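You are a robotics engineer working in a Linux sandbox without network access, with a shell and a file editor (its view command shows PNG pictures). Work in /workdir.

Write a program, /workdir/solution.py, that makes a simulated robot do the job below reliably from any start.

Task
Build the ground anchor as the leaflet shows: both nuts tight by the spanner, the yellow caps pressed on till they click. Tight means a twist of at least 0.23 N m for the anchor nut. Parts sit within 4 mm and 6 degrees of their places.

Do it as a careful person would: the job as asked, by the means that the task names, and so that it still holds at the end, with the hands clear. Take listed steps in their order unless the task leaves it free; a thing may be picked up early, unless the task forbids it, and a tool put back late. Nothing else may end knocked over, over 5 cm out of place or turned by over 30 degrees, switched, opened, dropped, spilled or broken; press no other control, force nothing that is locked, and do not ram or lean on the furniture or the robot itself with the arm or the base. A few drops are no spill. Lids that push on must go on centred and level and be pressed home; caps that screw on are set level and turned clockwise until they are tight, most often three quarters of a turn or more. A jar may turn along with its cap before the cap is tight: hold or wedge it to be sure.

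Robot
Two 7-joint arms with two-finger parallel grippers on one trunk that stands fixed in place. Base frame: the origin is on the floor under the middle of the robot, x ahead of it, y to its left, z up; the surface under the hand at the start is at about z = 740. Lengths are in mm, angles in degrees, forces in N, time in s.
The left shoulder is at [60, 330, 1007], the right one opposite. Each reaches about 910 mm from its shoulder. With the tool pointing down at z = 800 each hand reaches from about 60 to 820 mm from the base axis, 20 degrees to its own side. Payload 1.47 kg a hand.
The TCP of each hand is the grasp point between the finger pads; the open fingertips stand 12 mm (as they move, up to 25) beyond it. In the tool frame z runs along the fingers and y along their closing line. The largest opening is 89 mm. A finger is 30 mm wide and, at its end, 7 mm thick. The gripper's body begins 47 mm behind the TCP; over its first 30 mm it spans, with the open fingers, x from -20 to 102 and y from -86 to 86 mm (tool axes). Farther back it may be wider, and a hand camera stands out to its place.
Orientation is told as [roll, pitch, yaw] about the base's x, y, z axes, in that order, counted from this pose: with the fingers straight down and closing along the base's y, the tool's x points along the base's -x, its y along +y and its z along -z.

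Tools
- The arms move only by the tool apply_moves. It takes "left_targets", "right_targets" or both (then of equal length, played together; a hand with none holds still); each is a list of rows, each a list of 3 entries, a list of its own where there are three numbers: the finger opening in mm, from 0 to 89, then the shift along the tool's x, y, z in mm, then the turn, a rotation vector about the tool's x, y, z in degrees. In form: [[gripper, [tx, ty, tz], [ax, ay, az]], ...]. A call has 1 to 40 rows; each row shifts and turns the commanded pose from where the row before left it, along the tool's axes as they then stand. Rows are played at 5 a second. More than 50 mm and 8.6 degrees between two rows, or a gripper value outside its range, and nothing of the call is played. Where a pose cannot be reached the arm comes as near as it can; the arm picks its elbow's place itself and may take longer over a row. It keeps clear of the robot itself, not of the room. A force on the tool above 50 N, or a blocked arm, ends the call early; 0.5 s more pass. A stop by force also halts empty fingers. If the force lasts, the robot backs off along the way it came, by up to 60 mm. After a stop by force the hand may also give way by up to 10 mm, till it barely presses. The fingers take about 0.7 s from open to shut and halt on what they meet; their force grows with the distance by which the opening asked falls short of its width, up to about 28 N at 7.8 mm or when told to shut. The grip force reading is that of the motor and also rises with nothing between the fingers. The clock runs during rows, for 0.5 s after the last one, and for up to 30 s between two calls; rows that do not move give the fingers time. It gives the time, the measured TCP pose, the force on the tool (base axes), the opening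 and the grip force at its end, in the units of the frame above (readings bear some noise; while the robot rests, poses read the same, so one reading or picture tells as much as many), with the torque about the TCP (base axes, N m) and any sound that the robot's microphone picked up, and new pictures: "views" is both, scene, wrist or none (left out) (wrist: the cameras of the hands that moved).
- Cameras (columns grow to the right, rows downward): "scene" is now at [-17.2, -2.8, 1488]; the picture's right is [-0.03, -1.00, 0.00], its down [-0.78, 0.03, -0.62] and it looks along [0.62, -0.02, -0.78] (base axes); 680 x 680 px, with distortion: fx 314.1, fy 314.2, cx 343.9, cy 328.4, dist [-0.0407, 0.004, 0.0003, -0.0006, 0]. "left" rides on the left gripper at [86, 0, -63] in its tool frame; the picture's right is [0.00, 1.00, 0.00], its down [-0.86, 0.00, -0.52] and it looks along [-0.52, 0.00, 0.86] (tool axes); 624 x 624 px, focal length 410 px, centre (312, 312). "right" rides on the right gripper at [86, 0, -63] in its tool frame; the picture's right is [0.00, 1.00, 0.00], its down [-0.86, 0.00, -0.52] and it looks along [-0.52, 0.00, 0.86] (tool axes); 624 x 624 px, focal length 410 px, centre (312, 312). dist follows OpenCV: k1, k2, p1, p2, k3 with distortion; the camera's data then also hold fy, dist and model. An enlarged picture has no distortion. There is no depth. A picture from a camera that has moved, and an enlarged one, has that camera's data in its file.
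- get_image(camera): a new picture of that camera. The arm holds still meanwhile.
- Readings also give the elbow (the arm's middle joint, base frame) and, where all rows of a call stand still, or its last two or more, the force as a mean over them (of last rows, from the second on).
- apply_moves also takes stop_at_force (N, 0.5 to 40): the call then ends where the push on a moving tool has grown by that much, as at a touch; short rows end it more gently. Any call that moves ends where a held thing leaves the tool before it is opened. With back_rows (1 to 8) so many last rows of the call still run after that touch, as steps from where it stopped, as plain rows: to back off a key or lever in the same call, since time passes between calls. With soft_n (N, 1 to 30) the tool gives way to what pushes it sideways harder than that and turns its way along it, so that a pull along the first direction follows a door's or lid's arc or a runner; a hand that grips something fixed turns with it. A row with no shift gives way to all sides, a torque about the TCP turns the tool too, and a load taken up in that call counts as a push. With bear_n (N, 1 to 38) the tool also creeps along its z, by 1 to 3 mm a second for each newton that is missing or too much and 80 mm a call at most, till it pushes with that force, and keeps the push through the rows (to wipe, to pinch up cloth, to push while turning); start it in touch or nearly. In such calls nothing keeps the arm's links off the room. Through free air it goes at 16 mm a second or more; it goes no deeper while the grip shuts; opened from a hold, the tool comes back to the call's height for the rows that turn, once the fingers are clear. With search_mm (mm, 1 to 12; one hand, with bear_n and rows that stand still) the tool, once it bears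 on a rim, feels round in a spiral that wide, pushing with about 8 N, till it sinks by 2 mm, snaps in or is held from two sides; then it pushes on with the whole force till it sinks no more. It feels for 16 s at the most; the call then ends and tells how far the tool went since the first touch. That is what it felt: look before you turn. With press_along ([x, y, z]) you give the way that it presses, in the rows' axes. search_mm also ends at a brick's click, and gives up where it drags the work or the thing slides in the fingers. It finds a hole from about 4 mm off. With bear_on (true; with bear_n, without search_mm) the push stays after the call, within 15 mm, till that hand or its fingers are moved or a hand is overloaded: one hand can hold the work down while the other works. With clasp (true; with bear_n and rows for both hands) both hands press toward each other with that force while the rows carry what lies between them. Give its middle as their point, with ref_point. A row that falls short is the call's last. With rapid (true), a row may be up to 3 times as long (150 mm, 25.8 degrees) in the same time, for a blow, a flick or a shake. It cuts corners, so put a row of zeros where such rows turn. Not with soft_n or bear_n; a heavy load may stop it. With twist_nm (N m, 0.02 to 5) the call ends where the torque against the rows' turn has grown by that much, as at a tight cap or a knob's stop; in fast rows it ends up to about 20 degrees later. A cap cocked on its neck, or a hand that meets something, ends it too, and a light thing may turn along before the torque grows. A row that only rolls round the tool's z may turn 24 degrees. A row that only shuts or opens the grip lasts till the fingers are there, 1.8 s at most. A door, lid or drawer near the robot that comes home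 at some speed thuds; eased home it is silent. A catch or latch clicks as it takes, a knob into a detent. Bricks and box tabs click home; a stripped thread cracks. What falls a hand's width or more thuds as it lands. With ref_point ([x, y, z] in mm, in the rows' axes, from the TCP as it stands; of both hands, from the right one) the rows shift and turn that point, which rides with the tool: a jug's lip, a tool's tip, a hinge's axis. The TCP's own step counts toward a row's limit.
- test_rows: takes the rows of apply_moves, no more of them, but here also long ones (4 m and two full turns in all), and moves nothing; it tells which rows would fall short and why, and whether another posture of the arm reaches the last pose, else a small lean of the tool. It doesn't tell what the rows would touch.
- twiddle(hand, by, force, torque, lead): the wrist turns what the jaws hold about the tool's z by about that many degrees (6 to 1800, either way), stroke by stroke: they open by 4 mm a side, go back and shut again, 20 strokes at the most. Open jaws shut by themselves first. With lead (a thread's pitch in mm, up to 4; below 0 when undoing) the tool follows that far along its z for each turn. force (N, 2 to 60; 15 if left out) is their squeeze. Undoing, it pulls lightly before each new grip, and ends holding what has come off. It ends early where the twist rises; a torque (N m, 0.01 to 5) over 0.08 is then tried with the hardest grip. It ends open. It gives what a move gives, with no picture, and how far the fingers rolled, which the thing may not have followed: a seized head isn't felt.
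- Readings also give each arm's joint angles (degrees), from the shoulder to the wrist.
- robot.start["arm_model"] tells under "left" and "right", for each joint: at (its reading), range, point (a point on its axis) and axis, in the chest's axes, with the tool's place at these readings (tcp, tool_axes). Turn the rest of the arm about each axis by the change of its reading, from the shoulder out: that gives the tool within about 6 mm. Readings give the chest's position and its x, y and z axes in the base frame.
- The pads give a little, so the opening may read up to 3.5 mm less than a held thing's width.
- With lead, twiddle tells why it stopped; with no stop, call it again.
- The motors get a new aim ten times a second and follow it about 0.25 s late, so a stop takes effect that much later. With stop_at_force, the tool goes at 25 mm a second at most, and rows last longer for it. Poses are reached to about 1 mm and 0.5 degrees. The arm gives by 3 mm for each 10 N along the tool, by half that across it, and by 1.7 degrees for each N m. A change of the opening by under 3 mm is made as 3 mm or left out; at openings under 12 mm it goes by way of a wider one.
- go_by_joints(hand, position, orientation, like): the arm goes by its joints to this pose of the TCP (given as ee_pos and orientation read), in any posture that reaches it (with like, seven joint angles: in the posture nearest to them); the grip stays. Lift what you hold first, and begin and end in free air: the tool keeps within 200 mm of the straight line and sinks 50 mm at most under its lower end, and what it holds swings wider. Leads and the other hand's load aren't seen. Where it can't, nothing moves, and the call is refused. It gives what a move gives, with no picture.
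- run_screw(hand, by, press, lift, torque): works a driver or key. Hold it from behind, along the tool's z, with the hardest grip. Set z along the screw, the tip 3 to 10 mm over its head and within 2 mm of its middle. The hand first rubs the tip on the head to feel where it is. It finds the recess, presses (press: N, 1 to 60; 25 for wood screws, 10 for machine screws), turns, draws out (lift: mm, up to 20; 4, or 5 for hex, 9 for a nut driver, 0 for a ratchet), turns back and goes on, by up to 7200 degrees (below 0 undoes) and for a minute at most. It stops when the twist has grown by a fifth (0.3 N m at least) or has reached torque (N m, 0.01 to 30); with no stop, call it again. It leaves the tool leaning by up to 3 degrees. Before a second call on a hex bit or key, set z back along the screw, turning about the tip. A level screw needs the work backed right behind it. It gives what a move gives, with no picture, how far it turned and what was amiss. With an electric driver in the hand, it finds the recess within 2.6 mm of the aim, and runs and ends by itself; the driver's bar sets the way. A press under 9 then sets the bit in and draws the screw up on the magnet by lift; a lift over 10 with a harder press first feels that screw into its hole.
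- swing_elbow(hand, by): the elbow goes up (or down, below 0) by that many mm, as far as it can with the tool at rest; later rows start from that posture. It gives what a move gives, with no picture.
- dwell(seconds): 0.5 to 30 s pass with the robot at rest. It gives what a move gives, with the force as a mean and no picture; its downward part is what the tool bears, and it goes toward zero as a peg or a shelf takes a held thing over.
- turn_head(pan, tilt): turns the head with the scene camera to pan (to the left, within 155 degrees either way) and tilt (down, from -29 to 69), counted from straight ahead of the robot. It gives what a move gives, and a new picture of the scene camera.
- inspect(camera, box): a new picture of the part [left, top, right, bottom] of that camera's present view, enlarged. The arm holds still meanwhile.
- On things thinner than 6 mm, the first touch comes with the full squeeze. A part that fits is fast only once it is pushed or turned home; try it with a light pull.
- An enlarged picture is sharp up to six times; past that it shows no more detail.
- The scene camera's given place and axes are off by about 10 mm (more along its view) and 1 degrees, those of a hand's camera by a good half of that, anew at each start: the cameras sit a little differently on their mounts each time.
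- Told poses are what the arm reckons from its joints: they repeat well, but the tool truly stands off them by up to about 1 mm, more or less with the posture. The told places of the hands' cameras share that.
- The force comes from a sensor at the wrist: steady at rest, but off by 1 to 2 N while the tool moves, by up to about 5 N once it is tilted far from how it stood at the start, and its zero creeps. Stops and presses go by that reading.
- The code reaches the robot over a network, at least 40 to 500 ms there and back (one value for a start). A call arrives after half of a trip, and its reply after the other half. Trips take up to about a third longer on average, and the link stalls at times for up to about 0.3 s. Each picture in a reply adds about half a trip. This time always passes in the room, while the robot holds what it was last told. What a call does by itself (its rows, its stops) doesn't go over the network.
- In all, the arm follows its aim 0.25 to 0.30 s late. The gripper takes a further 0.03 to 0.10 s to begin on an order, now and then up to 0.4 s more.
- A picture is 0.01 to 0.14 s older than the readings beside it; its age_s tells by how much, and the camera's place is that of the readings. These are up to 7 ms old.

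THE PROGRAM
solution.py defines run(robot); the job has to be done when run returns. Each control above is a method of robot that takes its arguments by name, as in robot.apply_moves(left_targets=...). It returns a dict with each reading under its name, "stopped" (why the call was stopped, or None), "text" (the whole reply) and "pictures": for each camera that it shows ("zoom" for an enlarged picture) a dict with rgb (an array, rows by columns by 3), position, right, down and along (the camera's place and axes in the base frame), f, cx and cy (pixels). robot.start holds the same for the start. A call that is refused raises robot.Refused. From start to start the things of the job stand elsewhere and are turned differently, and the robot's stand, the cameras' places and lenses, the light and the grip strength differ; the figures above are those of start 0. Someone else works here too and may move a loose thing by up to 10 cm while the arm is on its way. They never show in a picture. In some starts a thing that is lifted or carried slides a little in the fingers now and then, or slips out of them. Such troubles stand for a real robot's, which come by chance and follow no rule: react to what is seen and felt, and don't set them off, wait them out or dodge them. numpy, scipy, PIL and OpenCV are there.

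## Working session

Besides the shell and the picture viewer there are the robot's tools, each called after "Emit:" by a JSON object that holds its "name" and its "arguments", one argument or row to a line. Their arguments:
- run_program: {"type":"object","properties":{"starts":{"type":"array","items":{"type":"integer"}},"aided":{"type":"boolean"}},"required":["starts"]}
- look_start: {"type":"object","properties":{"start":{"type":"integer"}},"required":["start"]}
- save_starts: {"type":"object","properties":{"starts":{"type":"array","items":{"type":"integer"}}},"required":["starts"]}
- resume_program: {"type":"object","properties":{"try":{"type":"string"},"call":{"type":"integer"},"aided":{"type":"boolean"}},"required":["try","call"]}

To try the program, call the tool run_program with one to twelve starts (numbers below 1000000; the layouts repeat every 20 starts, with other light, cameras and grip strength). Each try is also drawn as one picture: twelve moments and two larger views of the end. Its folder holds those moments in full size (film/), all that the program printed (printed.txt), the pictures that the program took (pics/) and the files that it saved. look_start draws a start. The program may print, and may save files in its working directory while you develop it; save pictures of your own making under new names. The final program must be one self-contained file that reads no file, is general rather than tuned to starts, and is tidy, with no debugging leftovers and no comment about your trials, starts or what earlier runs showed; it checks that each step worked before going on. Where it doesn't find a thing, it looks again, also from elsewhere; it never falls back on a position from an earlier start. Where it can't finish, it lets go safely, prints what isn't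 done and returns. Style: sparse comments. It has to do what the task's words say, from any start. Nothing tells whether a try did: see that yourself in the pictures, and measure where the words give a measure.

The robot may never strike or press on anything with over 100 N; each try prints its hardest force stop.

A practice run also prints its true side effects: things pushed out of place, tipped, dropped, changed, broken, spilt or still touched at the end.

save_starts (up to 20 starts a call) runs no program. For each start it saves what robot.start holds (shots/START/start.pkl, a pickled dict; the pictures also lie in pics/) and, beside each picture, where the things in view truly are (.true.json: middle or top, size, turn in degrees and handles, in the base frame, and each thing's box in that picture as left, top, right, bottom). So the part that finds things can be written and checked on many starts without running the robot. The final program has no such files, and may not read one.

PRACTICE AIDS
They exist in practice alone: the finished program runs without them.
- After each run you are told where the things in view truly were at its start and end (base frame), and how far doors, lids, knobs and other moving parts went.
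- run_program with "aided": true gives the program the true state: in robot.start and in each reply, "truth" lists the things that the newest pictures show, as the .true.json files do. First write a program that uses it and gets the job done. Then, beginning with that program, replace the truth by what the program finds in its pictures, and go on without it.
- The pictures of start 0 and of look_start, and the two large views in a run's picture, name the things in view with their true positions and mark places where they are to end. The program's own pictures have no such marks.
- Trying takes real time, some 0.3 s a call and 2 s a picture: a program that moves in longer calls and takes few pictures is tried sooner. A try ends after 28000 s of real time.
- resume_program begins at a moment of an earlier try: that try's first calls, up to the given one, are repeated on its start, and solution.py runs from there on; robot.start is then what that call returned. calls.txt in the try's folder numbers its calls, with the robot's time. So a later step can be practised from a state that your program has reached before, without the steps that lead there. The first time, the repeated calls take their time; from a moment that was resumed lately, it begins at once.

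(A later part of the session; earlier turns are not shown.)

Emit:
{"name": "run_program", "arguments": {
  "starts": [20,21,22,24,25,26,28,29,32,35,36,39]
}}

```text
start 20: the program ran to its end; ended at 169 s after 78 calls; force stops 0; side effects: none; picture: runs/025_start20/film.png
truly, at the start (base frame, mm): anchor ring middle [471.0, 238.0, 763.0], turned 157.0 degrees; ring clamp middle [335.0, 220.0, 758.0], turned -158.0 degrees; thick washer middle [480.0, -95.0, 760.0], turned -90.0 degrees; thick washer middle [480.0, -165.0, 760.0], turned -90.0 degrees; anchor nut middle [410.0, -95.0, 761.0], turned -90.0 degrees; nut cap middle [327.0, -89.0, 759.0], turned -117.0 degrees; anchor nut middle [410.0, -165.0, 761.0], turned -90.0 degrees; nut cap middle [348.0, -148.0, 759.0], turned -13.0 degrees; anchor slab middle [412.0, 70.0, 789.0], turned -90.0 degrees; fitting spanner middle [280.0, 39.0, 764.0], turned -90.0 degrees; ground anchor board middle [390.0, 70.0, 752.0], turned -90.0 degrees; anchor leaflet middle [677.0, 176.0, 873.0], turned -85.0 degrees
truly, at the end (base frame, mm): anchor ring middle [394.0, 70.0, 800.0], turned -92.0 degrees; ring clamp middle [392.0, 172.0, 789.0], turned -111.0 degrees; thick washer middle [480.0, -95.0, 760.0], turned -90.0 degrees; thick washer middle [480.0, -165.0, 760.0], turned -90.0 degrees; anchor nut middle [410.0, -95.0, 761.0], turned -90.0 degrees; nut cap middle [327.0, -89.0, 759.0], turned -117.0 degrees; anchor nut middle [410.0, -165.0, 761.0], turned -90.0 degrees; nut cap middle [348.0, -148.0, 759.0], turned -13.0 degrees; fitting spanner middle [296.0, 52.0, 776.0], turned -42.0 degrees; anchor slab middle [412.0, 70.0, 789.0], turned -90.0 degrees; ground anchor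 board middle [390.0, 70.0, 752.0], turned -90.0 degrees; anchor leaflet middle [677.0, 176.0, 873.0], turned -85.0 degrees
! mode 1
! dropped clamp [-19.  66.  88.]
! dropped spanner [-84.  -6.  88.]
! views 20 (0, 90)
! views 24 (-70, 0)

start 21: the program ran to its end; ended at 138 s after 70 calls; force stops 0; side effects: none; picture: runs/025_start21/film.png
truly, at the start (base frame, mm): anchor ring middle [507.0, 201.0, 761.0], turned 170.0 degrees; ring clamp middle [376.0, 186.0, 758.0], turned 55.0 degrees; thick washer middle [530.0, -145.0, 760.0], turned -90.0 degrees; thick washer middle [530.0, -215.0, 760.0], turned -90.0 degrees; anchor nut middle [460.0, -145.0, 761.0], turned -90.0 degrees; nut cap middle [415.0, -142.0, 759.0], turned 130.0 degrees; anchor nut middle [460.0, -215.0, 761.0], turned -90.0 degrees; nut cap middle [389.0, -194.0, 759.0], turned -78.0 degrees; anchor slab middle [462.0, 20.0, 789.0], turned -90.0 degrees; ground anchor board middle [440.0, 20.0, 752.0], turned -90.0 degrees; fitting spanner middle [330.0, -11.0, 764.0], turned -90.0 degrees; anchor leaflet middle [746.0, 18.0, 873.0], turned -83.0 degrees
truly, at the end (base frame, mm): anchor ring middle [487.0, 139.0, 777.0], turned -157.0 degrees; ring clamp middle [467.0, 38.0, 805.0], turned -76.0 degrees; thick washer middle [530.0, -145.0, 760.0], turned -90.0 degrees; thick washer middle [530.0, -215.0, 760.0], turned -90.0 degrees; anchor nut middle [460.0, -145.0, 761.0], turned -90.0 degrees; nut cap middle [415.0, -142.0, 759.0], turned 130.0 degrees; anchor nut middle [460.0, -215.0, 761.0], turned -90.0 degrees; nut cap middle [389.0, -194.0, 759.0], turned -78.0 degrees; fitting spanner middle [361.0, 6.0, 779.0], turned -45.0 degrees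; anchor slab middle [462.0, 20.0, 789.0], turned -90.0 degrees; ground anchor board middle [440.0, 20.0, 752.0], turned -90.0 degrees; anchor leaflet middle [746.0, 18.0, 873.0], turned -83.0 degrees
! mode 0
! dropped ring [ 29. 112.  88.]
! dropped clamp [19.  8. 89.]
! dropped spanner [-88.  -9.  88.]
! views 17 (0, 90)
! views 21 (-70, 0)

start 22: the program ran to its end; ended at 145 s after 69 calls; force stops 0; side effects: none; picture: runs/025_start22/film.png
truly, at the start (base frame, mm): anchor ring middle [457.0, 196.0, 763.0], turned -162.0 degrees; ring clamp middle [355.0, 230.0, 758.0], turned -90.0 degrees; thick washer middle [480.0, -145.0, 760.0], turned -90.0 degrees; thick washer middle [480.0, -215.0, 760.0], turned -90.0 degrees; anchor nut middle [410.0, -145.0, 761.0], turned -90.0 degrees; nut cap middle [340.0, -145.0, 759.0], turned -90.0 degrees; anchor nut middle [410.0, -215.0, 761.0], turned -90.0 degrees; nut cap middle [340.0, -215.0, 759.0], turned -90.0 degrees; anchor slab middle [413.0, 20.0, 789.0], turned -90.0 degrees; ground anchor board middle [390.0, 20.0, 752.0], turned -90.0 degrees; fitting spanner middle [280.0, -11.0, 764.0], turned -90.0 degrees; anchor leaflet middle [712.0, 26.0, 873.0], turned -98.0 degrees
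truly, at the end (base frame, mm): anchor ring middle [394.0, 18.0, 799.0], turned -90.0 degrees; ring clamp middle [395.0, 130.0, 782.0], turned -90.0 degrees; thick washer middle [480.0, -145.0, 760.0], turned -90.0 degrees; thick washer middle [480.0, -215.0, 760.0], turned -90.0 degrees; anchor nut middle [410.0, -145.0, 761.0], turned -90.0 degrees; nut cap middle [340.0, -145.0, 759.0], turned -90.0 degrees; anchor nut middle [410.0, -215.0, 761.0], turned -90.0 degrees; nut cap middle [340.0, -215.0, 759.0], turned -90.0 degrees; fitting spanner middle [316.0, 12.0, 783.0], turned -40.0 degrees; anchor slab middle [413.0, 20.0, 789.0], turned -90.0 degrees; ground anchor board middle [390.0, 20.0, 752.0], turned -90.0 degrees; anchor leaflet middle [712.0, 26.0, 873.0], turned -98.0 degrees
! mode 0
! dropped ring [-29. -41.  77.]
! dropped clamp [ 5. 52. 88.]
! dropped spanner [-79.  -3.  88.]
! views 17 (0, 90)
! views 21 (-70, 0)

start 24: the program ran to its end; ended at 141 s after 70 calls; force stops 0; side effects: none; picture: runs/025_start24/film.png
truly, at the start (base frame, mm): anchor ring middle [464.0, 280.0, 765.0], turned -90.0 degrees; ring clamp middle [366.0, 264.0, 758.0], turned 131.0 degrees; thick washer middle [480.0, -95.0, 760.0], turned -90.0 degrees; thick washer middle [480.0, -165.0, 760.0], turned -90.0 degrees; anchor nut middle [410.0, -95.0, 761.0], turned -90.0 degrees; nut cap middle [355.0, -65.0, 759.0], turned -151.0 degrees; anchor nut middle [410.0, -165.0, 761.0], turned -90.0 degrees; nut cap middle [366.0, -166.0, 759.0], turned 46.0 degrees; anchor slab middle [412.0, 70.0, 789.0], turned -90.0 degrees; ground anchor board middle [390.0, 70.0, 752.0], turned -90.0 degrees; fitting spanner middle [280.0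, 39.0, 764.0], turned -90.0 degrees; anchor leaflet middle [696.0, 137.0, 873.0], turned -100.0 degrees
truly, at the end (base frame, mm): anchor ring middle [423.0, 201.0, 776.0], turned -95.0 degrees; ring clamp middle [430.0, 85.0, 819.0], turned -90.0 degrees; thick washer middle [480.0, -95.0, 760.0], turned -90.0 degrees; thick washer middle [480.0, -165.0, 760.0], turned -90.0 degrees; anchor nut middle [410.0, -95.0, 761.0], turned -90.0 degrees; nut cap middle [355.0, -65.0, 759.0], turned -151.0 degrees; anchor nut middle [410.0, -165.0, 761.0], turned -90.0 degrees; nut cap middle [366.0, -166.0, 759.0], turned 46.0 degrees; fitting spanner middle [316.0, 67.0, 783.0], turned -17.0 degrees; anchor slab middle [412.0, 70.0, 789.0], turned -90.0 degrees; ground anchor board middle [390.0, 70.0, 752.0], turned -90.0 degrees; anchor leaflet middle [696.0, 137.0, 873.0], turned -100.0 degrees
! mode 0
! dropped ring [-24.  78.  89.]
! dropped clamp [25. -1. 80.]
! dropped spanner [-74.  -0.  89.]
! views 17 (0, 90)
! views 21 (-70, 0)

start 25: the program ran to its end; ended at 153 s after 77 calls; force stops 0; side effects: none; picture: runs/025_start25/film.png
truly, at the start (base frame, mm): anchor ring middle [514.0, 230.0, 765.0], turned -90.0 degrees; ring clamp middle [405.0, 230.0, 758.0], turned -90.0 degrees; thick washer middle [530.0, -145.0, 760.0], turned -90.0 degrees; thick washer middle [530.0, -215.0, 760.0], turned -90.0 degrees; anchor nut middle [460.0, -145.0, 761.0], turned -90.0 degrees; nut cap middle [373.0, -171.0, 759.0], turned 171.0 degrees; anchor nut middle [460.0, -215.0, 761.0], turned -90.0 degrees; nut cap middle [390.0, -215.0, 759.0], turned -90.0 degrees; anchor slab middle [462.0, 20.0, 789.0], turned -90.0 degrees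; ground anchor board middle [440.0, 20.0, 752.0], turned -90.0 degrees; fitting spanner middle [330.0, -11.0, 764.0], turned -90.0 degrees; anchor leaflet middle [738.0, 141.0, 873.0], turned -95.0 degrees
truly, at the end (base frame, mm): anchor ring middle [443.0, 20.0, 799.0], turned -91.0 degrees; ring clamp middle [436.0, 176.0, 758.0], turned 104.0 degrees; thick washer middle [530.0, -145.0, 760.0], turned -90.0 degrees; thick washer middle [530.0, -215.0, 760.0], turned -90.0 degrees; anchor nut middle [460.0, -145.0, 761.0], turned -90.0 degrees; nut cap middle [373.0, -171.0, 759.0], turned 171.0 degrees; anchor nut middle [460.0, -215.0, 761.0], turned -90.0 degrees; nut cap middle [390.0, -215.0, 759.0], turned -90.0 degrees; fitting spanner middle [374.0, 39.0, 785.0], turned 39.0 degrees; anchor slab middle [462.0, 20.0, 789.0], turned -90.0 degrees; ground anchor board middle [440.0, 20.0, 752.0], turned -90.0 degrees; anchor leaflet middle [738.0, 141.0, 873.0], turned -95.0 degrees
! mode 1
! dropped clamp [ 5. 53. 88.]
! dropped spanner [-54.  13.  88.]
! views 20 (0, 90)
! views 24 (-70, 0)

start 26: the program ran to its end; ended at 176 s after 77 calls; force stops 0; side effects: none; picture: runs/025_start26/film.png
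truly, at the start (base frame, mm): anchor ring middle [488.0, 260.0, 761.0], turned 94.0 degrees; ring clamp middle [357.0, 203.0, 758.0], turned 144.0 degrees; thick washer middle [480.0, -145.0, 760.0], turned -90.0 degrees; thick washer middle [480.0, -215.0, 760.0], turned -90.0 degrees; anchor nut middle [410.0, -145.0, 761.0], turned -90.0 degrees; nut cap middle [340.0, -145.0, 759.0], turned -90.0 degrees; anchor nut middle [410.0, -215.0, 761.0], turned -90.0 degrees; nut cap middle [328.0, -193.0, 759.0], turned 12.0 degrees; anchor slab middle [412.0, 20.0, 789.0], turned -90.0 degrees; ground anchor board middle [390.0, 20.0, 752.0], turned -90.0 degrees; fitting spanner middle [280.0, -11.0, 764.0], turned -90.0 degrees; anchor leaflet middle [673.0, 89.0, 873.0], turned -91.0 degrees
truly, at the end (base frame, mm): anchor ring middle [394.0, 19.0, 799.0], turned -90.0 degrees; ring clamp middle [377.0, 139.0, 758.0], turned -180.0 degrees; thick washer middle [480.0, -145.0, 760.0], turned -90.0 degrees; thick washer middle [480.0, -215.0, 760.0], turned -90.0 degrees; anchor nut middle [410.0, -145.0, 761.0], turned -90.0 degrees; nut cap middle [340.0, -145.0, 759.0], turned -90.0 degrees; anchor nut middle [410.0, -215.0, 761.0], turned -90.0 degrees; nut cap middle [328.0, -193.0, 759.0], turned 12.0 degrees; fitting spanner middle [328.0, 40.0, 786.0], turned 34.0 degrees; anchor slab middle [412.0, 20.0, 789.0], turned -90.0 degrees; ground anchor board middle [390.0, 20.0, 752.0], turned -90.0 degrees; anchor leaflet middle [673.0, 89.0, 873.0], turned -91.0 degrees
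! mode 1
! dropped clamp [-16.  97.  89.]
! dropped spanner [-53.  12.  89.]
! views 20 (0, 90)
! views 24 (-70, 0)

start 28: the program ran to its end; ended at 290 s after 151 calls; force stops 0; side effects: none; picture: runs/025_start28/film.png
truly, at the start (base frame, mm): anchor ring middle [484.0, 231.0, 765.0], turned 51.0 degrees; ring clamp middle [346.0, 175.0, 758.0], turned -146.0 degrees; thick washer middle [480.0, -145.0, 760.0], turned -90.0 degrees; thick washer middle [480.0, -215.0, 760.0], turned -90.0 degrees; anchor nut middle [410.0, -145.0, 761.0], turned -90.0 degrees; nut cap middle [341.0, -124.0, 759.0], turned 113.0 degrees; anchor nut middle [410.0, -215.0, 761.0], turned -90.0 degrees; nut cap middle [340.0, -215.0, 759.0], turned -90.0 degrees; anchor slab middle [412.0, 20.0, 789.0], turned -90.0 degrees; ground anchor board middle [390.0, 20.0, 752.0], turned -90.0 degrees; fitting spanner middle [280.0, -11.0, 764.0], turned -90.0 degrees; anchor leaflet middle [696.0, -36.0, 873.0], turned -90.0 degrees
truly, at the end (base frame, mm): anchor ring middle [394.0, 20.0, 799.0], turned -90.0 degrees; ring clamp middle [435.0, 20.0, 805.0], turned -90.0 degrees; thick washer middle [520.0, 28.0, 752.0], turned 80.0 degrees; thick washer middle [466.0, -129.0, 752.0], turned -90.0 degrees; anchor nut middle [423.0, -88.0, 755.0], turned 89.0 degrees; nut cap middle [415.0, -158.0, 764.0], turned -133.0 degrees; anchor nut middle [457.0, -64.0, 791.0], turned 110.0 degrees; nut cap middle [437.0, -131.0, 759.0], turned 15.0 degrees; anchor slab middle [412.0, 20.0, 789.0], turned -90.0 degrees; fitting spanner middle [280.0, -11.0, 764.0], turned -90.0 degrees; ground anchor board middle [390.0, 20.0, 752.0], turned -90.0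 degrees; anchor leaflet middle [696.0, -36.0, 873.0], turned -90.0 degrees
! mode 2
! dropped washer [37.  3. 88.]
! dropped washer [  48. -108.   89.]
! dropped nut [ 19. -58.  89.]
! dropped nut [ 34. -21.  76.]
! dropped cap [ 10. -19.  88.]
! dropped cap [ 34. -21.  81.]
! views 44 (0, -90)

start 29: the program ran to its end; ended at 147 s after 69 calls; force stops 0; side effects: none; picture: runs/025_start29/film.png
truly, at the start (base frame, mm): anchor ring middle [488.0, 208.0, 763.0], turned -114.0 degrees; ring clamp middle [320.0, 207.0, 758.0], turned -174.0 degrees; thick washer middle [480.0, -145.0, 760.0], turned -90.0 degrees; thick washer middle [480.0, -215.0, 760.0], turned -90.0 degrees; anchor nut middle [410.0, -145.0, 761.0], turned -90.0 degrees; nut cap middle [354.0, -132.0, 759.0], turned -143.0 degrees; anchor nut middle [410.0, -215.0, 761.0], turned -90.0 degrees; nut cap middle [356.0, -203.0, 759.0], turned -155.0 degrees; anchor slab middle [412.0, 20.0, 789.0], turned -90.0 degrees; ground anchor board middle [390.0, 20.0, 752.0], turned -90.0 degrees; fitting spanner middle [280.0, -11.0, 764.0], turned -90.0 degrees; anchor leaflet middle [715.0, -1.0, 873.0], turned -95.0 degrees
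truly, at the end (base frame, mm): anchor ring middle [430.0, 87.0, 809.0], turned -95.0 degrees; ring clamp middle [360.0, 26.0, 800.0], turned -67.0 degrees; thick washer middle [480.0, -145.0, 760.0], turned -90.0 degrees; thick washer middle [480.0, -215.0, 760.0], turned -90.0 degrees; anchor nut middle [410.0, -145.0, 761.0], turned -90.0 degrees; nut cap middle [354.0, -132.0, 759.0], turned -143.0 degrees; anchor nut middle [410.0, -215.0, 761.0], turned -90.0 degrees; nut cap middle [356.0, -203.0, 759.0], turned -155.0 degrees; fitting spanner middle [271.0, 4.0, 777.0], turned -8.0 degrees; anchor slab middle [412.0, 20.0, 789.0], turned -90.0 degrees; ground anchor board middle [390.0, 20.0, 752.0], turned -90.0 degrees; anchor leaflet middle [715.0, -1.0, 873.0], turned -95.0 degrees
! mode 0
! dropped ring [-19. -15.  88.]
! dropped clamp [24.  0. 80.]
! dropped spanner [-64.   5.  89.]
! views 17 (0, 90)
! views 21 (-70, 0)

start 32: the program ran to its end; ended at 145 s after 69 calls; force stops 0; side effects: none; picture: runs/025_start32/film.png
truly, at the start (base frame, mm): anchor ring middle [562.0, 233.0, 765.0], turned -17.0 degrees; ring clamp middle [438.0, 173.0, 758.0], turned 73.0 degrees; thick washer middle [580.0, -145.0, 760.0], turned -90.0 degrees; thick washer middle [580.0, -215.0, 760.0], turned -90.0 degrees; anchor nut middle [510.0, -145.0, 761.0], turned -90.0 degrees; nut cap middle [440.0, -145.0, 759.0], turned -90.0 degrees; anchor nut middle [510.0, -215.0, 761.0], turned -90.0 degrees; nut cap middle [440.0, -215.0, 759.0], turned -90.0 degrees; fitting spanner middle [380.0, -11.0, 764.0], turned -90.0 degrees; anchor slab middle [513.0, 20.0, 789.0], turned -90.0 degrees; ground anchor board middle [490.0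, 20.0, 752.0], turned -90.0 degrees
truly, at the end (base frame, mm): anchor ring middle [515.0, 94.0, 797.0], turned -67.0 degrees; ring clamp middle [481.0, 19.0, 802.0], turned -53.0 degrees; thick washer middle [580.0, -145.0, 760.0], turned -90.0 degrees; thick washer middle [580.0, -215.0, 760.0], turned -90.0 degrees; anchor nut middle [510.0, -145.0, 761.0], turned -90.0 degrees; nut cap middle [440.0, -145.0, 759.0], turned -90.0 degrees; anchor nut middle [510.0, -215.0, 761.0], turned -90.0 degrees; nut cap middle [440.0, -215.0, 759.0], turned -90.0 degrees; fitting spanner middle [451.0, 32.0, 809.0], turned 23.0 degrees; anchor slab middle [512.0, 20.0, 789.0], turned -90.0 degrees; ground anchor board middle [490.0, 20.0, 752.0], turned -90.0 degrees; anchor leaflet middle [807.0, 1.0, 873.0], turned -102.0 degrees
! mode 0
! dropped ring [-35.  46.  89.]
! dropped clamp [25.  1. 80.]
! dropped spanner [-54.  13.  75.]
! views 17 (0, 90)
! views 21 (-70, 0)

start 35: the program ran to its end; ended at 180 s after 81 calls; force stops 0; side effects: none; picture: runs/025_start35/film.png
truly, at the start (base frame, mm): anchor ring middle [569.0, 139.0, 765.0], turned 54.0 degrees; ring clamp middle [442.0, 68.0, 758.0], turned 99.0 degrees; thick washer middle [580.0, -245.0, 760.0], turned -90.0 degrees; thick washer middle [580.0, -315.0, 760.0], turned -90.0 degrees; anchor nut middle [510.0, -245.0, 761.0], turned -90.0 degrees; nut cap middle [422.0, -233.0, 759.0], turned 95.0 degrees; anchor nut middle [510.0, -315.0, 761.0], turned -90.0 degrees; nut cap middle [440.0, -315.0, 759.0], turned -90.0 degrees; anchor slab middle [513.0, -80.0, 789.0], turned -90.0 degrees; ground anchor board middle [490.0, -80.0, 752.0], turned -90.0 degrees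; fitting spanner middle [381.0, -111.0, 764.0], turned -90.0 degrees; anchor leaflet middle [803.0, 3.0, 873.0], turned -90.0 degrees
truly, at the end (base frame, mm): anchor ring middle [494.0, -80.0, 799.0], turned -89.0 degrees; ring clamp middle [517.0, -45.0, 812.0], turned -126.0 degrees; thick washer middle [580.0, -245.0, 760.0], turned -90.0 degrees; thick washer middle [580.0, -315.0, 760.0], turned -90.0 degrees; anchor nut middle [510.0, -245.0, 761.0], turned -90.0 degrees; nut cap middle [422.0, -233.0, 759.0], turned 95.0 degrees; anchor nut middle [510.0, -315.0, 761.0], turned -90.0 degrees; nut cap middle [440.0, -315.0, 759.0], turned -90.0 degrees; fitting spanner middle [437.0, -73.0, 798.0], turned 16.0 degrees; anchor slab middle [513.0, -80.0, 789.0], turned -90.0 degrees; ground anchor board middle [490.0, -80.0, 752.0], turned -90.0 degrees; anchor leaflet middle [803.0, 3.0, 873.0], turned -90.0 degrees
! mode 1
! dropped clamp [13. 20. 89.]
! dropped spanner [-54.  12.  88.]
! views 22 (0, 90)
! views 26 (-70, 0)

start 36: the program ran to its end; ended at 272 s after 150 calls; force stops 0; side effects: none; picture: runs/025_start36/film.png
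truly, at the start (base frame, mm): anchor ring middle [564.0, 180.0, 765.0], turned -90.0 degrees; ring clamp middle [455.0, 180.0, 758.0], turned -90.0 degrees; thick washer middle [580.0, -195.0, 760.0], turned -90.0 degrees; thick washer middle [580.0, -265.0, 760.0], turned -90.0 degrees; anchor nut middle [510.0, -195.0, 761.0], turned -90.0 degrees; nut cap middle [440.0, -195.0, 759.0], turned -90.0 degrees; anchor nut middle [510.0, -265.0, 761.0], turned -90.0 degrees; nut cap middle [456.0, -256.0, 759.0], turned -52.0 degrees; fitting spanner middle [380.0, -61.0, 764.0], turned -90.0 degrees; anchor slab middle [513.0, -30.0, 789.0], turned -90.0 degrees; ground anchor board middle [490.0, -30.0, 752.0], turned -90.0 degrees
truly, at the end (base frame, mm): anchor ring middle [494.0, -30.0, 799.0], turned -90.0 degrees; ring clamp middle [535.0, -30.0, 805.0], turned -90.0 degrees; thick washer middle [629.0, -6.0, 752.0], turned -116.0 degrees; thick washer middle [562.0, -148.0, 752.0], turned -135.0 degrees; anchor nut middle [539.0, -34.0, 816.0], turned -90.0 degrees; nut cap middle [324.0, -310.0, 748.0], turned -30.0 degrees; anchor nut middle [521.0, -186.0, 758.0], turned 98.0 degrees; nut cap middle [495.0, -144.0, 759.0], turned -24.0 degrees; anchor slab middle [513.0, -30.0, 789.0], turned -90.0 degrees; ground anchor board middle [490.0, -30.0, 752.0], turned -90.0 degrees; fitting spanner middle [380.0, -61.0, 764.0], turned -90.0 degrees; anchor leaflet middle [790.0, -95.0, 873.0], turned -86.0 degrees
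! mode 2
! dropped washer [34. 22. 88.]
! dropped washer [ 44. -86.  88.]
! dropped nut [34. 22. 77.]
! dropped nut [ 34. -22.  78.]
! dropped cap [ -1. -78.  88.]
! dropped cap [-18. -93.  88.]
! views 44 (0, -90)

start 39: the program ran to its end; ended at 163 s after 77 calls; force stops 0; side effects: none; picture: runs/025_start39/film.png
truly, at the start (base frame, mm): anchor ring middle [564.0, 230.0, 765.0], turned -90.0 degrees; ring clamp middle [460.0, 250.0, 758.0], turned 129.0 degrees; thick washer middle [580.0, -145.0, 760.0], turned -90.0 degrees; thick washer middle [580.0, -215.0, 760.0], turned -90.0 degrees; anchor nut middle [510.0, -145.0, 761.0], turned -90.0 degrees; nut cap middle [440.0, -145.0, 759.0], turned -90.0 degrees; anchor nut middle [510.0, -215.0, 761.0], turned -90.0 degrees; nut cap middle [472.0, -224.0, 759.0], turned -95.0 degrees; anchor slab middle [513.0, 20.0, 789.0], turned -90.0 degrees; ground anchor board middle [490.0, 20.0, 752.0], turned -90.0 degrees; fitting spanner middle [380.0, -11.0, 764.0], turned -90.0 degrees; anchor leaflet middle [773.0, -39.0, 873.0], turned -85.0 degrees
truly, at the end (base frame, mm): anchor ring middle [493.0, 20.0, 799.0], turned -90.0 degrees; ring clamp middle [518.0, 100.0, 800.0], turned -140.0 degrees; thick washer middle [580.0, -145.0, 760.0], turned -90.0 degrees; thick washer middle [580.0, -215.0, 760.0], turned -90.0 degrees; anchor nut middle [510.0, -145.0, 761.0], turned -90.0 degrees; nut cap middle [440.0, -145.0, 759.0], turned -90.0 degrees; anchor nut middle [510.0, -215.0, 761.0], turned -90.0 degrees; nut cap middle [472.0, -224.0, 759.0], turned -95.0 degrees; fitting spanner middle [425.0, 20.0, 791.0], turned 9.0 degrees; anchor slab middle [513.0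, 20.0, 789.0], turned -90.0 degrees; ground anchor board middle [490.0, 20.0, 752.0], turned -90.0 degrees; anchor leaflet middle [773.0, -39.0, 873.0], turned -85.0 degrees
! mode 1
! dropped clamp [10. 49. 89.]
! dropped spanner [-59.   9.  88.]
! views 20 (0, 90)
! views 24 (-70, 0)
```

```bash
cd /workdir/dev; wc -l p*.py; cat build.sh mk.sh; cat p1_geometry.py
```

```text
  144 p1_geometry.py
  308 p2_vision.py
  163 p3_arm.py
  337 p4_job.py
  304 p5_steps.py
 1256 total
#!/bin/bash
# build.sh [extra files...]  -> solution.py
cd /workdir; cat dev/p1_geometry.py dev/p2_vision.py dev/p3_arm.py dev/p4_job.py dev/p5_steps.py "$@" > solution.py; python3 -c "import ast;ast.parse(open('/workdir/solution.py').read())"
#!/bin/bash
# mk.sh [statefile|-] [test.py] -> solution.py with hook, STATE and test
cd /workdir
if [ -n "$1" ] && [ "$1" != "-" ]; then echo "STATE = $(cat $1)" > /tmp/state.py; grep -o "'call': [0-9]*" $1; else echo "" > /tmp/state.py; fi
dev/build.sh dev/hook.py /tmp/state.py $2
"""Builds the ground anchor: ring, clamp, washers, nuts tightened by the spanner, caps.

Lengths are in mm, angles in degrees, forces in N, twists in N m.
"""
import re
from contextlib import suppress
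from functools import partial
from itertools import combinations, permutations

import cv2
import numpy as np
from scipy.optimize import least_squares
from scipy.spatial.transform import Rotation

UP = np.array([0.0, 0.0, 1.0])
DOWN = np.diag([-1.0, 1.0, -1.0])
TABLE_Z = 740.0
SHOULDER = np.array([60.0, 330.0, 1007.0])
WRIST = np.array([0.0, 0.0, -247.0])
HAND = np.array([[x, y, -47.0] for x, half in ((-20, 60), (40, 30), (103, 30)) for y in (-half, 0, half)])
OPEN = 89.0

# The anchor's frame lies in the middle of the plate's four rivet heads, x toward the studs.
RIVETS = np.array([[a * 49.0, b * 53.0, 0.0] for a in (-1, 1) for b in (-1, 1)])
STUDS = (np.array([34.0, 22.0, 0.0]), np.array([34.0, -22.0, 0.0]))
GROOVE_X = 14.0
SLAB_BOX = (-76.0, 79.0, -95.0, 95.0)
BOARD_BOX = (-171.0, 129.0, -320.0, 320.0)
TABLE, BOARD, SLAB, PLATE = -52.7, -41.7, -6.7, -0.7
CLAMP_TOP, WASHER_TOP, NUT_TOP, STUD_TOP, CAP_TOP = 19.3, 22.3, 30.3, 33.3, 37.5
BLOCKS = [(BOARD_BOX, BOARD), (SLAB_BOX, SLAB), ((-58, 58, -62, 62), PLATE), ((21, 47.5, -38, 38), 5.3),
          ((1.5, 7.5, -30, 30), 5.3), ((29, 39, 17, 27), STUD_TOP), ((29, 39, -27, -17), STUD_TOP)]
PITCH = 1.5
FINGER_TWIST, TIGHT_TWIST = 0.06, 0.45


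class Trouble(Exception):
    """A step did not work out."""


# ---------------------------------------------------------------- geometry

def turn(vector):
    return Rotation.from_rotvec(np.asarray(vector, float), degrees=True).as_matrix()


def spin(angle):
    return turn([0.0, 0.0, angle])


def vector_of(matrix):
    return Rotation.from_matrix(matrix).as_rotvec(degrees=True)


def wrap(angle, period=360.0):
    return (angle + period / 2) % period - period / 2


def norm(v):
    return float(np.linalg.norm(v))


def unit(v):
    return v / np.maximum(np.linalg.norm(v, axis=-1, keepdims=True), 1e-9)


def lean_and_yaw(matrix):
    """Splits a rotation into a turn about the vertical and the lean that follows it."""
    axis = np.cross(UP, matrix[:, 2])
    lean = unit(axis) * np.degrees(np.arctan2(norm(axis), matrix[2, 2]))
    flat = turn(-lean) @ matrix
    return lean, float(np.degrees(np.arctan2(flat[1, 0], flat[0, 0])))


class Pose:
    def __init__(self, p=(0, 0, 0), R=np.eye(3)):
        self.p, self.R = np.array(p, float), np.array(R, float)

    def __matmul__(self, other):
        return Pose(self(other.p), self.R @ other.R)

    def __call__(self, points):
        return np.asarray(points, float) @ self.R.T + self.p

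    def inv(self):
        return Pose(-self.R.T @ self.p, self.R.T)

    def shifted(self, by):
        return Pose(self.p + by, self.R)

    def raised(self, by):
        return self.shifted(by * UP)

    def turned(self, vector, about):
        R = turn(vector)
        return Pose(about + R @ (self.p - about), R @ self.R)

    @property
    def yaw(self):
        return lean_and_yaw(self.R)[1]

    @property
    def tilt(self):
        return norm(lean_and_yaw(self.R)[0])


def hand_axes(yaw, lean=(0, 0, 0)):
    return turn(lean) @ spin(yaw) @ DOWN


def hand_yaw(pose):
    return lean_and_yaw(pose.R @ DOWN)[1]


def tip_reach(opening):
    """How far the fingertips stand beyond the TCP."""
    return np.sqrt(55.0 ** 2 - (opening / 2 - 9.5) ** 2) - 29.7


def line(a, b, z=0.0, n=10, trim=0.1):
    a, b = np.array([*a, z], float), np.array([*b, z], float)
    return np.hstack([a + np.linspace(trim, 1 - trim, n)[:, None] * (b - a), np.tile(unit(b - a), (n, 1))])


def arc(centre, rx, ry=None, start=0, end=360, z=0.0, n=24):
    ry = ry or rx
    t = np.radians(start + (np.arange(n) + 0.5) / n * (end - start))
    points = np.stack([centre[0] + rx * np.cos(t), centre[1] + ry * np.sin(t), np.full(n, z)], 1)
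    return np.hstack([points, unit(np.stack([-rx * np.sin(t), ry * np.cos(t), 0 * t], 1))])


def chain(corners, z=0.0, n=10, trim=0.1):
    return np.vstack([line(a, b, z, n, trim) for a, b in zip(corners, corners[1:])])


def box(x0, x1, y0, y1, z=0.0, n=10):
    return chain([(x0, y0), (x1, y0), (x1, y1), (x0, y1), (x0, y0)], z, n)


def inside(points, limits, margin=0.0):
    x, y = points[..., 0], points[..., 1]
    return (x > limits[0] - margin) & (x < limits[1] + margin) & (y > limits[2] - margin) & (y < limits[3] + margin)
```

```bash
cd /workdir/dev; cat p2_vision.py
```

```text
# ---------------------------------------------------------------- pictures

CAMERA_TILT = np.radians(31.14)
CAMERA_MOUNT = Pose([86.0, 0.0, -63.0], np.array([
    [0.0, -np.cos(CAMERA_TILT), -np.sin(CAMERA_TILT)],
    [1.0, 0.0, 0.0],
    [0.0, -np.sin(CAMERA_TILT), np.cos(CAMERA_TILT)]]))


def told_camera(picture):
    axes = np.stack([picture["right"], picture["down"], picture["along"]], 1)
    return Pose(picture["position"], Rotation.from_matrix(axes).as_matrix())


class View:
    """A picture with the place of its camera."""

    def __init__(self, picture, camera, tool=None, opening=None, gains=1.0):
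        self.image = picture["rgb"].astype(np.float32) * np.float32(gains)
        self.camera, self.tool, self.opening = camera, tool, opening
        self.f = np.array([picture["f"], picture.get("fy", picture["f"])])
        self.centre = np.array([picture["cx"], picture["cy"]]) - 0.5
        self.dist = picture.get("dist")

    def pixels(self, points, camera=None):
        q = (camera or self.camera).inv()(points)
        u = q[..., :2] / np.maximum(q[..., 2:], 1.0)
        if self.dist is not None:
            r2 = np.minimum((u ** 2).sum(-1, keepdims=True), 4.0)
            u = u * (1 + self.dist[0] * r2 + self.dist[1] * r2 ** 2)
        return self.centre + self.f * u

    def scale(self, point):
        return self.f[0] / max(self.camera.inv()(point)[2], 1.0)

    def shows(self, points):
        """Which points lie in the picture and are not hidden by the hand's own fingers."""
        u = self.pixels(points)
        seen = (u > 2).all(-1) & (u < np.array(self.image.shape[1::-1]) - 3).all(-1)
        if self.tool is not None:
            q, eye = self.tool.inv()(points), self.tool.inv()(self.camera.p)
            tip, half = tip_reach(self.opening), self.opening / 2
            for x in (15.5, 5.0, -5.0, -15.5):
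                t = (x - eye[0]) / np.minimum(q[..., 0] - eye[0], -1e-6)
                y, z = np.abs(eye[1] + t * (q[..., 1] - eye[1])), eye[2] + t * (q[..., 2] - eye[2])
                thickness = 8.0 + 7.0 * (z < tip - 9) + 2.0 * np.maximum(tip - 36 - z, 0)
                seen &= ~((t < 1) & (z < tip + 0.5) & (y > half) & (y < half + thickness))
        return seen

    def colours(self, points, image=None):
        u = self.pixels(points).astype(np.float32)
        flat = u.reshape(-1, u.shape[-2], 2)
        image = self.image if image is None else image
        values = cv2.remap(image, flat[..., 0], flat[..., 1], cv2.INTER_LINEAR, borderMode=cv2.BORDER_REPLICATE)
        return values.reshape(u.shape[:-1] + image.shape[2:])


def blueness(rgb):
    return (rgb[..., 2] - rgb[..., 0]) / (rgb.sum(-1) + 20)


def redness(rgb):
    return (rgb[..., 0] - rgb[..., 1] - np.abs(rgb[..., 1] - rgb[..., 2])) / (rgb.sum(-1) + 20)


def yellowness(rgb):
    return (rgb[..., 1] - rgb[..., 2] - np.abs(rgb[..., 0] - rgb[..., 1])) / (rgb.sum(-1) + 20)


def tones(rgb):
    return 16 * np.sqrt(rgb + 4)


def red_tones(rgb):
    return 150 * np.clip(redness(rgb), -0.05, 0.4)[..., None]


class Shape:
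    """The edges of a thing (points with their directions) in its own frame, and its colour."""

    def __init__(self, name, edges, patches, colour, period=360, blur=0.5, feature=tones, tube=0.0):
        self.name, self.edges, self.colour = name, edges, colour
        self.patches = np.array([[x, y, 0.0] for x, y in patches])
        self.period, self.blur, self.feature, self.tube = period, blur, feature, tube
        self.radius = np.linalg.norm(edges[:, :2], axis=1).max() + tube

    def outline(self, pose, eye):
        points, along = pose(self.edges[:, :3]), self.edges[:, 3:] @ pose.R.T
        if not self.tube:
            return points, along
        side = self.tube * unit(np.cross(along, points - eye))
        return np.vstack([points + side, points - side]), np.vstack([along, along])

    def coloured(self, view, pose):
        points = pose(self.patches)
        points = points[view.shows(points)]
        return len(points) > 0 and bool(self.colour(np.median(view.colours(points), axis=0)))


def edge_field(view, shape, centre, half, mm):
    """Edge directions (as doubled angles) on a level plane around centre."""
    steps = [np.arange(-n, n + 1) * mm for n in np.ceil(np.asarray(half) / mm).astype(int)]
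    x, y = np.meshgrid(centre[0] + steps[0], centre[1] + steps[1], indexing="ij")
    points = np.stack([x, y, np.full_like(x, centre[2])], -1)
    smooth = cv2.GaussianBlur(view.image, (0, 0), max(0.5, 0.4 * mm * view.scale(centre)))
    image = cv2.GaussianBlur(shape.feature(view.colours(points, smooth)).astype(np.float32), (0, 0), 0.7)
    gx, gy = np.gradient(np.atleast_3d(image), axis=(0, 1))
    field = ((gx + 1j * gy) ** 2).mean(-1)
    strength = np.sqrt(np.abs(field)) + 1e-6
    seen = view.shows(points)
    floor = max(1.2, 2.5 * np.median(strength[seen])) if seen.any() else 1.0
    return field / (strength * (strength + floor)) * seen, points


def match(view, shape, centre, reach, yaws=None, count=1):
    """The best level poses of a shape within reach of centre, as (score, pose)."""
    mm = shape.blur
    centre = np.asarray(centre, float)
    n = int(shape.radius / mm) + 5
    field, points = edge_field(view, shape, centre, np.broadcast_to(reach, 2) + n * mm, mm)
    real, imag = np.float32(field.real), np.float32(field.imag)
    step = min(10.0, np.degrees(2 * mm / shape.radius))
    if not shape.period:
        yaws = [0.0]
    elif yaws is None or yaws[1] - yaws[0] >= shape.period:
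        yaws = np.arange(0, shape.period, step)
    else:
        yaws = np.linspace(*yaws, int(np.ceil((yaws[1] - yaws[0]) / step)) // 2 * 2 + 1)
    best, best_yaw = None, None
    for yaw in yaws:
        edge, along = shape.outline(Pose(R=spin(yaw)), view.camera.p - centre)
        kernel = np.zeros((2 * n + 1, 2 * n + 1), complex)
        cell = np.round(edge[:, :2] / mm).astype(int) + n
        np.add.at(kernel, (cell[:, 0], cell[:, 1]), -(along[:, 0] + 1j * along[:, 1]) ** 2 / len(edge))
        score = sum(cv2.matchTemplate(a, cv2.GaussianBlur(np.float32(b), (0, 0), 0.7), cv2.TM_CCORR)
                    for a, b in ((real, kernel.real), (imag, kernel.imag)))
        if best is None:
            best, best_yaw = score, np.full(score.shape, yaw)
        best_yaw[score > best] = yaw
        best = np.maximum(best, score)
    found = []
    for _ in range(count):
        i, j = np.unravel_index(best.argmax(), best.shape)
        if best[i, j] < 0:
            break
        found.append((float(best[i, j]), Pose(points[i + n, j + n], spin(best_yaw[i, j]))))
        gap = int(0.4 * shape.radius / mm)
        best[max(i - gap, 0):i + gap + 1, max(j - gap, 0):j + gap + 1] = -1
    return found


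def nearest_edges(view, image, points, along, span):
    """Looks across each outline point for an edge; gives its pixel, the normal and a weight."""
    u = view.pixels(points)
    tangent = unit(view.pixels(points + 0.05 * along) - u)
    normal = tangent[:, ::-1] * [1, -1]
    s = np.arange(-np.ceil(span) - 1, np.ceil(span) + 1.1, 0.5)
    profile = 0
    for offset in (-3, -1.5, 0, 1.5, 3):
        at = np.float32(u[:, None] + s[None, :, None] * normal[:, None] + offset * tangent[:, None])
        profile = profile + cv2.remap(image, at[..., 0], at[..., 1], cv2.INTER_LINEAR,
                                      borderMode=cv2.BORDER_REPLICATE) / 5
    profile = np.atleast_3d(profile)
    slope = np.sqrt(((profile[:, 2:] - profile[:, :-2]) ** 2).mean(-1))
    s = s[2:-2]
    before, here, after = slope[:, :-2], slope[:, 1:-1], slope[:, 2:]
    peaks = np.sqrt(here) * ((here >= before) & (here > after)) * np.exp(-(s / span) ** 2)
    row, k = np.arange(len(u)), peaks.argmax(1)
    a, b, c = before[row, k], here[row, k], after[row, k]
    shift = s[k] + np.clip(0.25 * (a - c) / np.minimum(a - 2 * b + c, -1e-6), -0.5, 0.5)
    weight = np.clip((b - 0.7) / 2.0, 0, 1) * (peaks[row, k] > 0)
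    return u + shift[:, None] * normal, normal, weight


def refine(views, shape, start, leeway, prior=None):
    """Fits a shape's pose to the edges in the views; gives the pose and the share of edges that agree.

    leeway: the expected error of the prior pose (sideways, in height, in tilt).
    """
    prior = prior or start
    sigma = np.array([leeway[0], leeway[0], leeway[1], leeway[2], leeway[2], 30.0 if shape.period else 1e-3])
    images = [cv2.GaussianBlur(shape.feature(v.image).astype(np.float32), (0, 0), 1.0) for v in views]

    def posed(x):
        return Pose(prior.p + x[:3], turn(x[3:]) @ prior.R)

    x = np.r_[start.p - prior.p, vector_of(start.R @ prior.R.T)]
    support = 0.0
    for width in np.array([3.0, 2.0, 1.2, 0.7, 0.5, 0.5]) * shape.blur:
        seen = []
        for view, image in zip(views, images):
            points, along = shape.outline(posed(x), view.camera.p)
            shown = view.shows(points)
            if shown.sum() < 0.25 * len(points):
                continue
            scale = view.scale(posed(x).p)
            span = max(width * scale, 2.0)
            seen.append((view, shown, scale, span, *nearest_edges(view, image, points[shown], along[shown], span)))
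        if not seen:
            return start, 0.0

        def misses(x):
            return np.concatenate([
                ((view.pixels(shape.outline(posed(x), view.camera.p)[0][shown]) - u) * normal).sum(1) / scale
                for view, shown, scale, _, u, normal, _ in seen])

        weight = np.concatenate([s[6] for s in seen])
        spread = np.concatenate([np.full(len(s[6]), s[3] / s[2] / 3) for s in seen])
        for _ in range(4):
            r = misses(x)
            J = np.stack([(misses(x + 0.01 * e) - r) / 0.01 for e in np.eye(6)], 1)
            w = weight / (1 + (r / spread) ** 2) / spread ** 2 * 16 * len(seen) / len(r)
            x = x - np.linalg.solve(J.T @ (w[:, None] * J) + np.diag(sigma ** -2), J.T @ (w * r) + x / sigma ** 2)
        support = float(np.mean(weight * (np.abs(misses(x)) < 1.5 * spread)))
    return posed(x), support


def ring_of(radius, n=8):
    return arc((0, 0), radius, n=n)[:, :2]


def is_metal(rgb):
    return abs(blueness(rgb)) < 0.13


HEXAGON = [17 / np.sqrt(3) * np.array([np.cos(a), np.sin(a)]) for a in np.radians(np.arange(0, 361, 60))]
JAW_ANGLE = -15.0
JAW_EDGES = np.vstack([line((1, 8.7), (12.5, 8.7), trim=0), line((1, -8.7), (12, -8.7), trim=0),
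                       arc((0, 0), 8.7, start=90, end=270, n=16)])
JAW_EDGES = np.hstack([JAW_EDGES[:, :3] @ spin(JAW_ANGLE).T, JAW_EDGES[:, 3:] @ spin(JAW_ANGLE).T])
HEAD_EDGES = np.vstack([
    JAW_EDGES,
    chain([(-17, -10.5), (-14.1, -12.5), (-9, -15.3), (-5.2, -16.6), (-0.5, -16.8), (1.8, -16.5), (6, -15.2),
           (8.7, -13.8)], n=2, trim=0.25),
    chain([(13.4, 9.7), (12.1, 11.4), (9.4, 14), (6.2, 16.1), (3.8, 17.1), (0.8, 17.8), (-3, 18), (-6.9, 17.4),
           (-9.8, 16.3), (-15, 13.7), (-19.2, 11.4)], n=2, trim=0.25)])
SHANK_Y, SHANK_HOLD = 2.0, -70.0
SPANNER_EDGES = np.vstack([
    HEAD_EDGES, line((-48, 8.9), (-102, 8.5), -1.5, n=20), line((-48, -4.9), (-102, -4.4), -1.5, n=20),
    chain([(-134.4, 13), (-141, 16.9), (-146, 17.8), (-151, 16.9), (-155.7, 14.6)], -1.0, n=3, trim=0.2),
    chain([(-159, -4.6), (-155, -8.9), (-149, -11.6), (-143.7, -11.6), (-138.3, -9.5), (-132.3, -6.2)],
          -1.0, n=3, trim=0.2)])

RIVET = Shape("rivet", arc((0, 0), 4.45, n=40), [(0, 0)], is_metal, period=0, blur=0.3)
STUD_PAIR = Shape("studs", np.vstack([arc((0, y), 4.0, n=40) for y in (-22, 22)]), [(0, -22), (0, 22)], is_metal,
                  period=180, blur=0.25)
BOW = arc((-22, 0), 42, 46, 90, 270, n=36)
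RING_SHAPE = Shape("ring", np.vstack([
    line((0, -34), (0, 34), n=18, trim=0.03), arc((-12, 34), 12, start=0, end=90, n=4),
    line((-12, 46), (-22, 46), n=2, trim=0.25), BOW, line((-22, -46), (-12, -46), n=2, trim=0.25),
    arc((-12, -34), 12, start=270, end=360, n=4)]),
    [*BOW[::4, :2], (0, -25), (0, 0), (0, 25)], lambda rgb: redness(rgb) > 0.07,
    blur=1.5, feature=red_tones, tube=5.9)
CLAMP_SHAPE = Shape("clamp", np.vstack([box(-33, 14, -38, 38, n=16), arc((0, 22), 5.5, n=20), arc((0, -22), 5.5, n=20)]),
              [(x, y) for x in (-25, -12) for y in (-28, 0, 28)] + [(5, 0)],
              lambda rgb: rgb.max() < 110 and is_metal(rgb), blur=0.7)
WASHER_SHAPE = Shape("washer", np.vstack([arc((0, 0), r, z=z, n=n) for r, z, n in (
    (12.7, 0, 56), (13, -0.3, 56), (5.6, 0, 24), (5.3, -0.3, 24))]), ring_of(9), is_metal, period=0, blur=0.3)
NUT_SHAPE = Shape("nut", np.vstack([chain(HEXAGON, n=8, trim=0.15), arc((0, 0), 5.3, n=24)]), ring_of(7),
            lambda rgb: blueness(rgb) < -0.08 or rgb.max() > 235, period=60, blur=0.35)
CAP_SHAPE = Shape("cap", arc((0, 0), 11.5, n=64), ring_of(7), lambda rgb: yellowness(rgb) > 0.12 and blueness(rgb) < -0.2,
            period=0, blur=0.5)
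SPANNER_SHAPE = Shape("spanner", SPANNER_EDGES, [(x, SHANK_Y) for x in (-15, -30, -55, -70, -85, -100, -135)],
                is_metal, blur=1.2)
HEAD_SHAPE = Shape("spanner", HEAD_EDGES, [(-14, 0), (-14, 6), (-3, 13), (-3, -12)], is_metal, blur=0.4)


def find_slab(view, centre, reach, mm=3.0):
    """The pose of the grey block on the blue board, or None."""
    x, y = np.meshgrid(*[c + np.arange(-r, r, mm) for c, r in zip(centre, reach)], indexing="ij")
    points = np.stack([x, y, np.full_like(x, centre[2])], -1)
    seen = view.shows(points)
    rgb = view.colours(points, cv2.GaussianBlur(view.image, (0, 0), 1.0))
    shade = np.where(seen & (rgb.sum(-1) > 90), blueness(rgb), -1.0)
    level = np.sort(shade.ravel())[-int(12000 / mm ** 2)]
    blue, grey = np.float32(shade > level - 0.09), np.float32(np.abs(shade - level + 0.2) < 0.1)
    i, j = np.mgrid[-135:135.1:mm, -135:135.1:mm]
    best = 1.35, None
    for yaw in range(-30, 31, 5):
        local = np.stack([i, j, 0 * i], -1) @ spin(yaw)
        block = np.float32(inside(local, SLAB_BOX, -4))
        around = np.float32(inside(local, SLAB_BOX, 22) & ~inside(local, SLAB_BOX, 4))
        score = sum(cv2.filter2D(a, -1, k / k.sum(), borderType=cv2.BORDER_CONSTANT)
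                    for a, k in ((grey, block), (blue, around)))
        if score.max() > best[0]:
            best = score.max(), Pose(points[np.unravel_index(score.argmax(), score.shape)], spin(yaw))
    return best[1]


def find_rivets(view, anchor, reach):
    """The round marks that form the pattern of the plate's rivets, by the rivets' numbers."""
    marks = []
    for score, start in match(view, RIVET, anchor.p, 60 + reach, count=16):
        pose, support = refine([view], RIVET, start, (3.0, 0.01, 0.01))
        if score > 0.25 and support > 0.5:
            marks.append(pose.p)
    seen, model = anchor.inv()(np.reshape(marks, (-1, 3))) @ [1, 1j, 0], RIVETS @ [1, 1j, 0]
    best = {}
    for a, b in permutations(seen, 2):
        for i, j in combinations(range(4), 2):
            factor = (b - a) / (model[j] - model[i])
            origin = a - factor * model[i]
            if abs(abs(factor) - 1) < 0.1 and abs(np.angle(factor, deg=True)) < 15 and abs(origin) < 1.5 * reach:
                gaps = np.abs(origin + factor * model[:, None] - seen)
                best = max(best, {k: marks[gaps[k].argmin()] for k in range(4) if gaps[k].min() < 2.2}, key=len)
    return best if len(best) >= 3 else {}
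```

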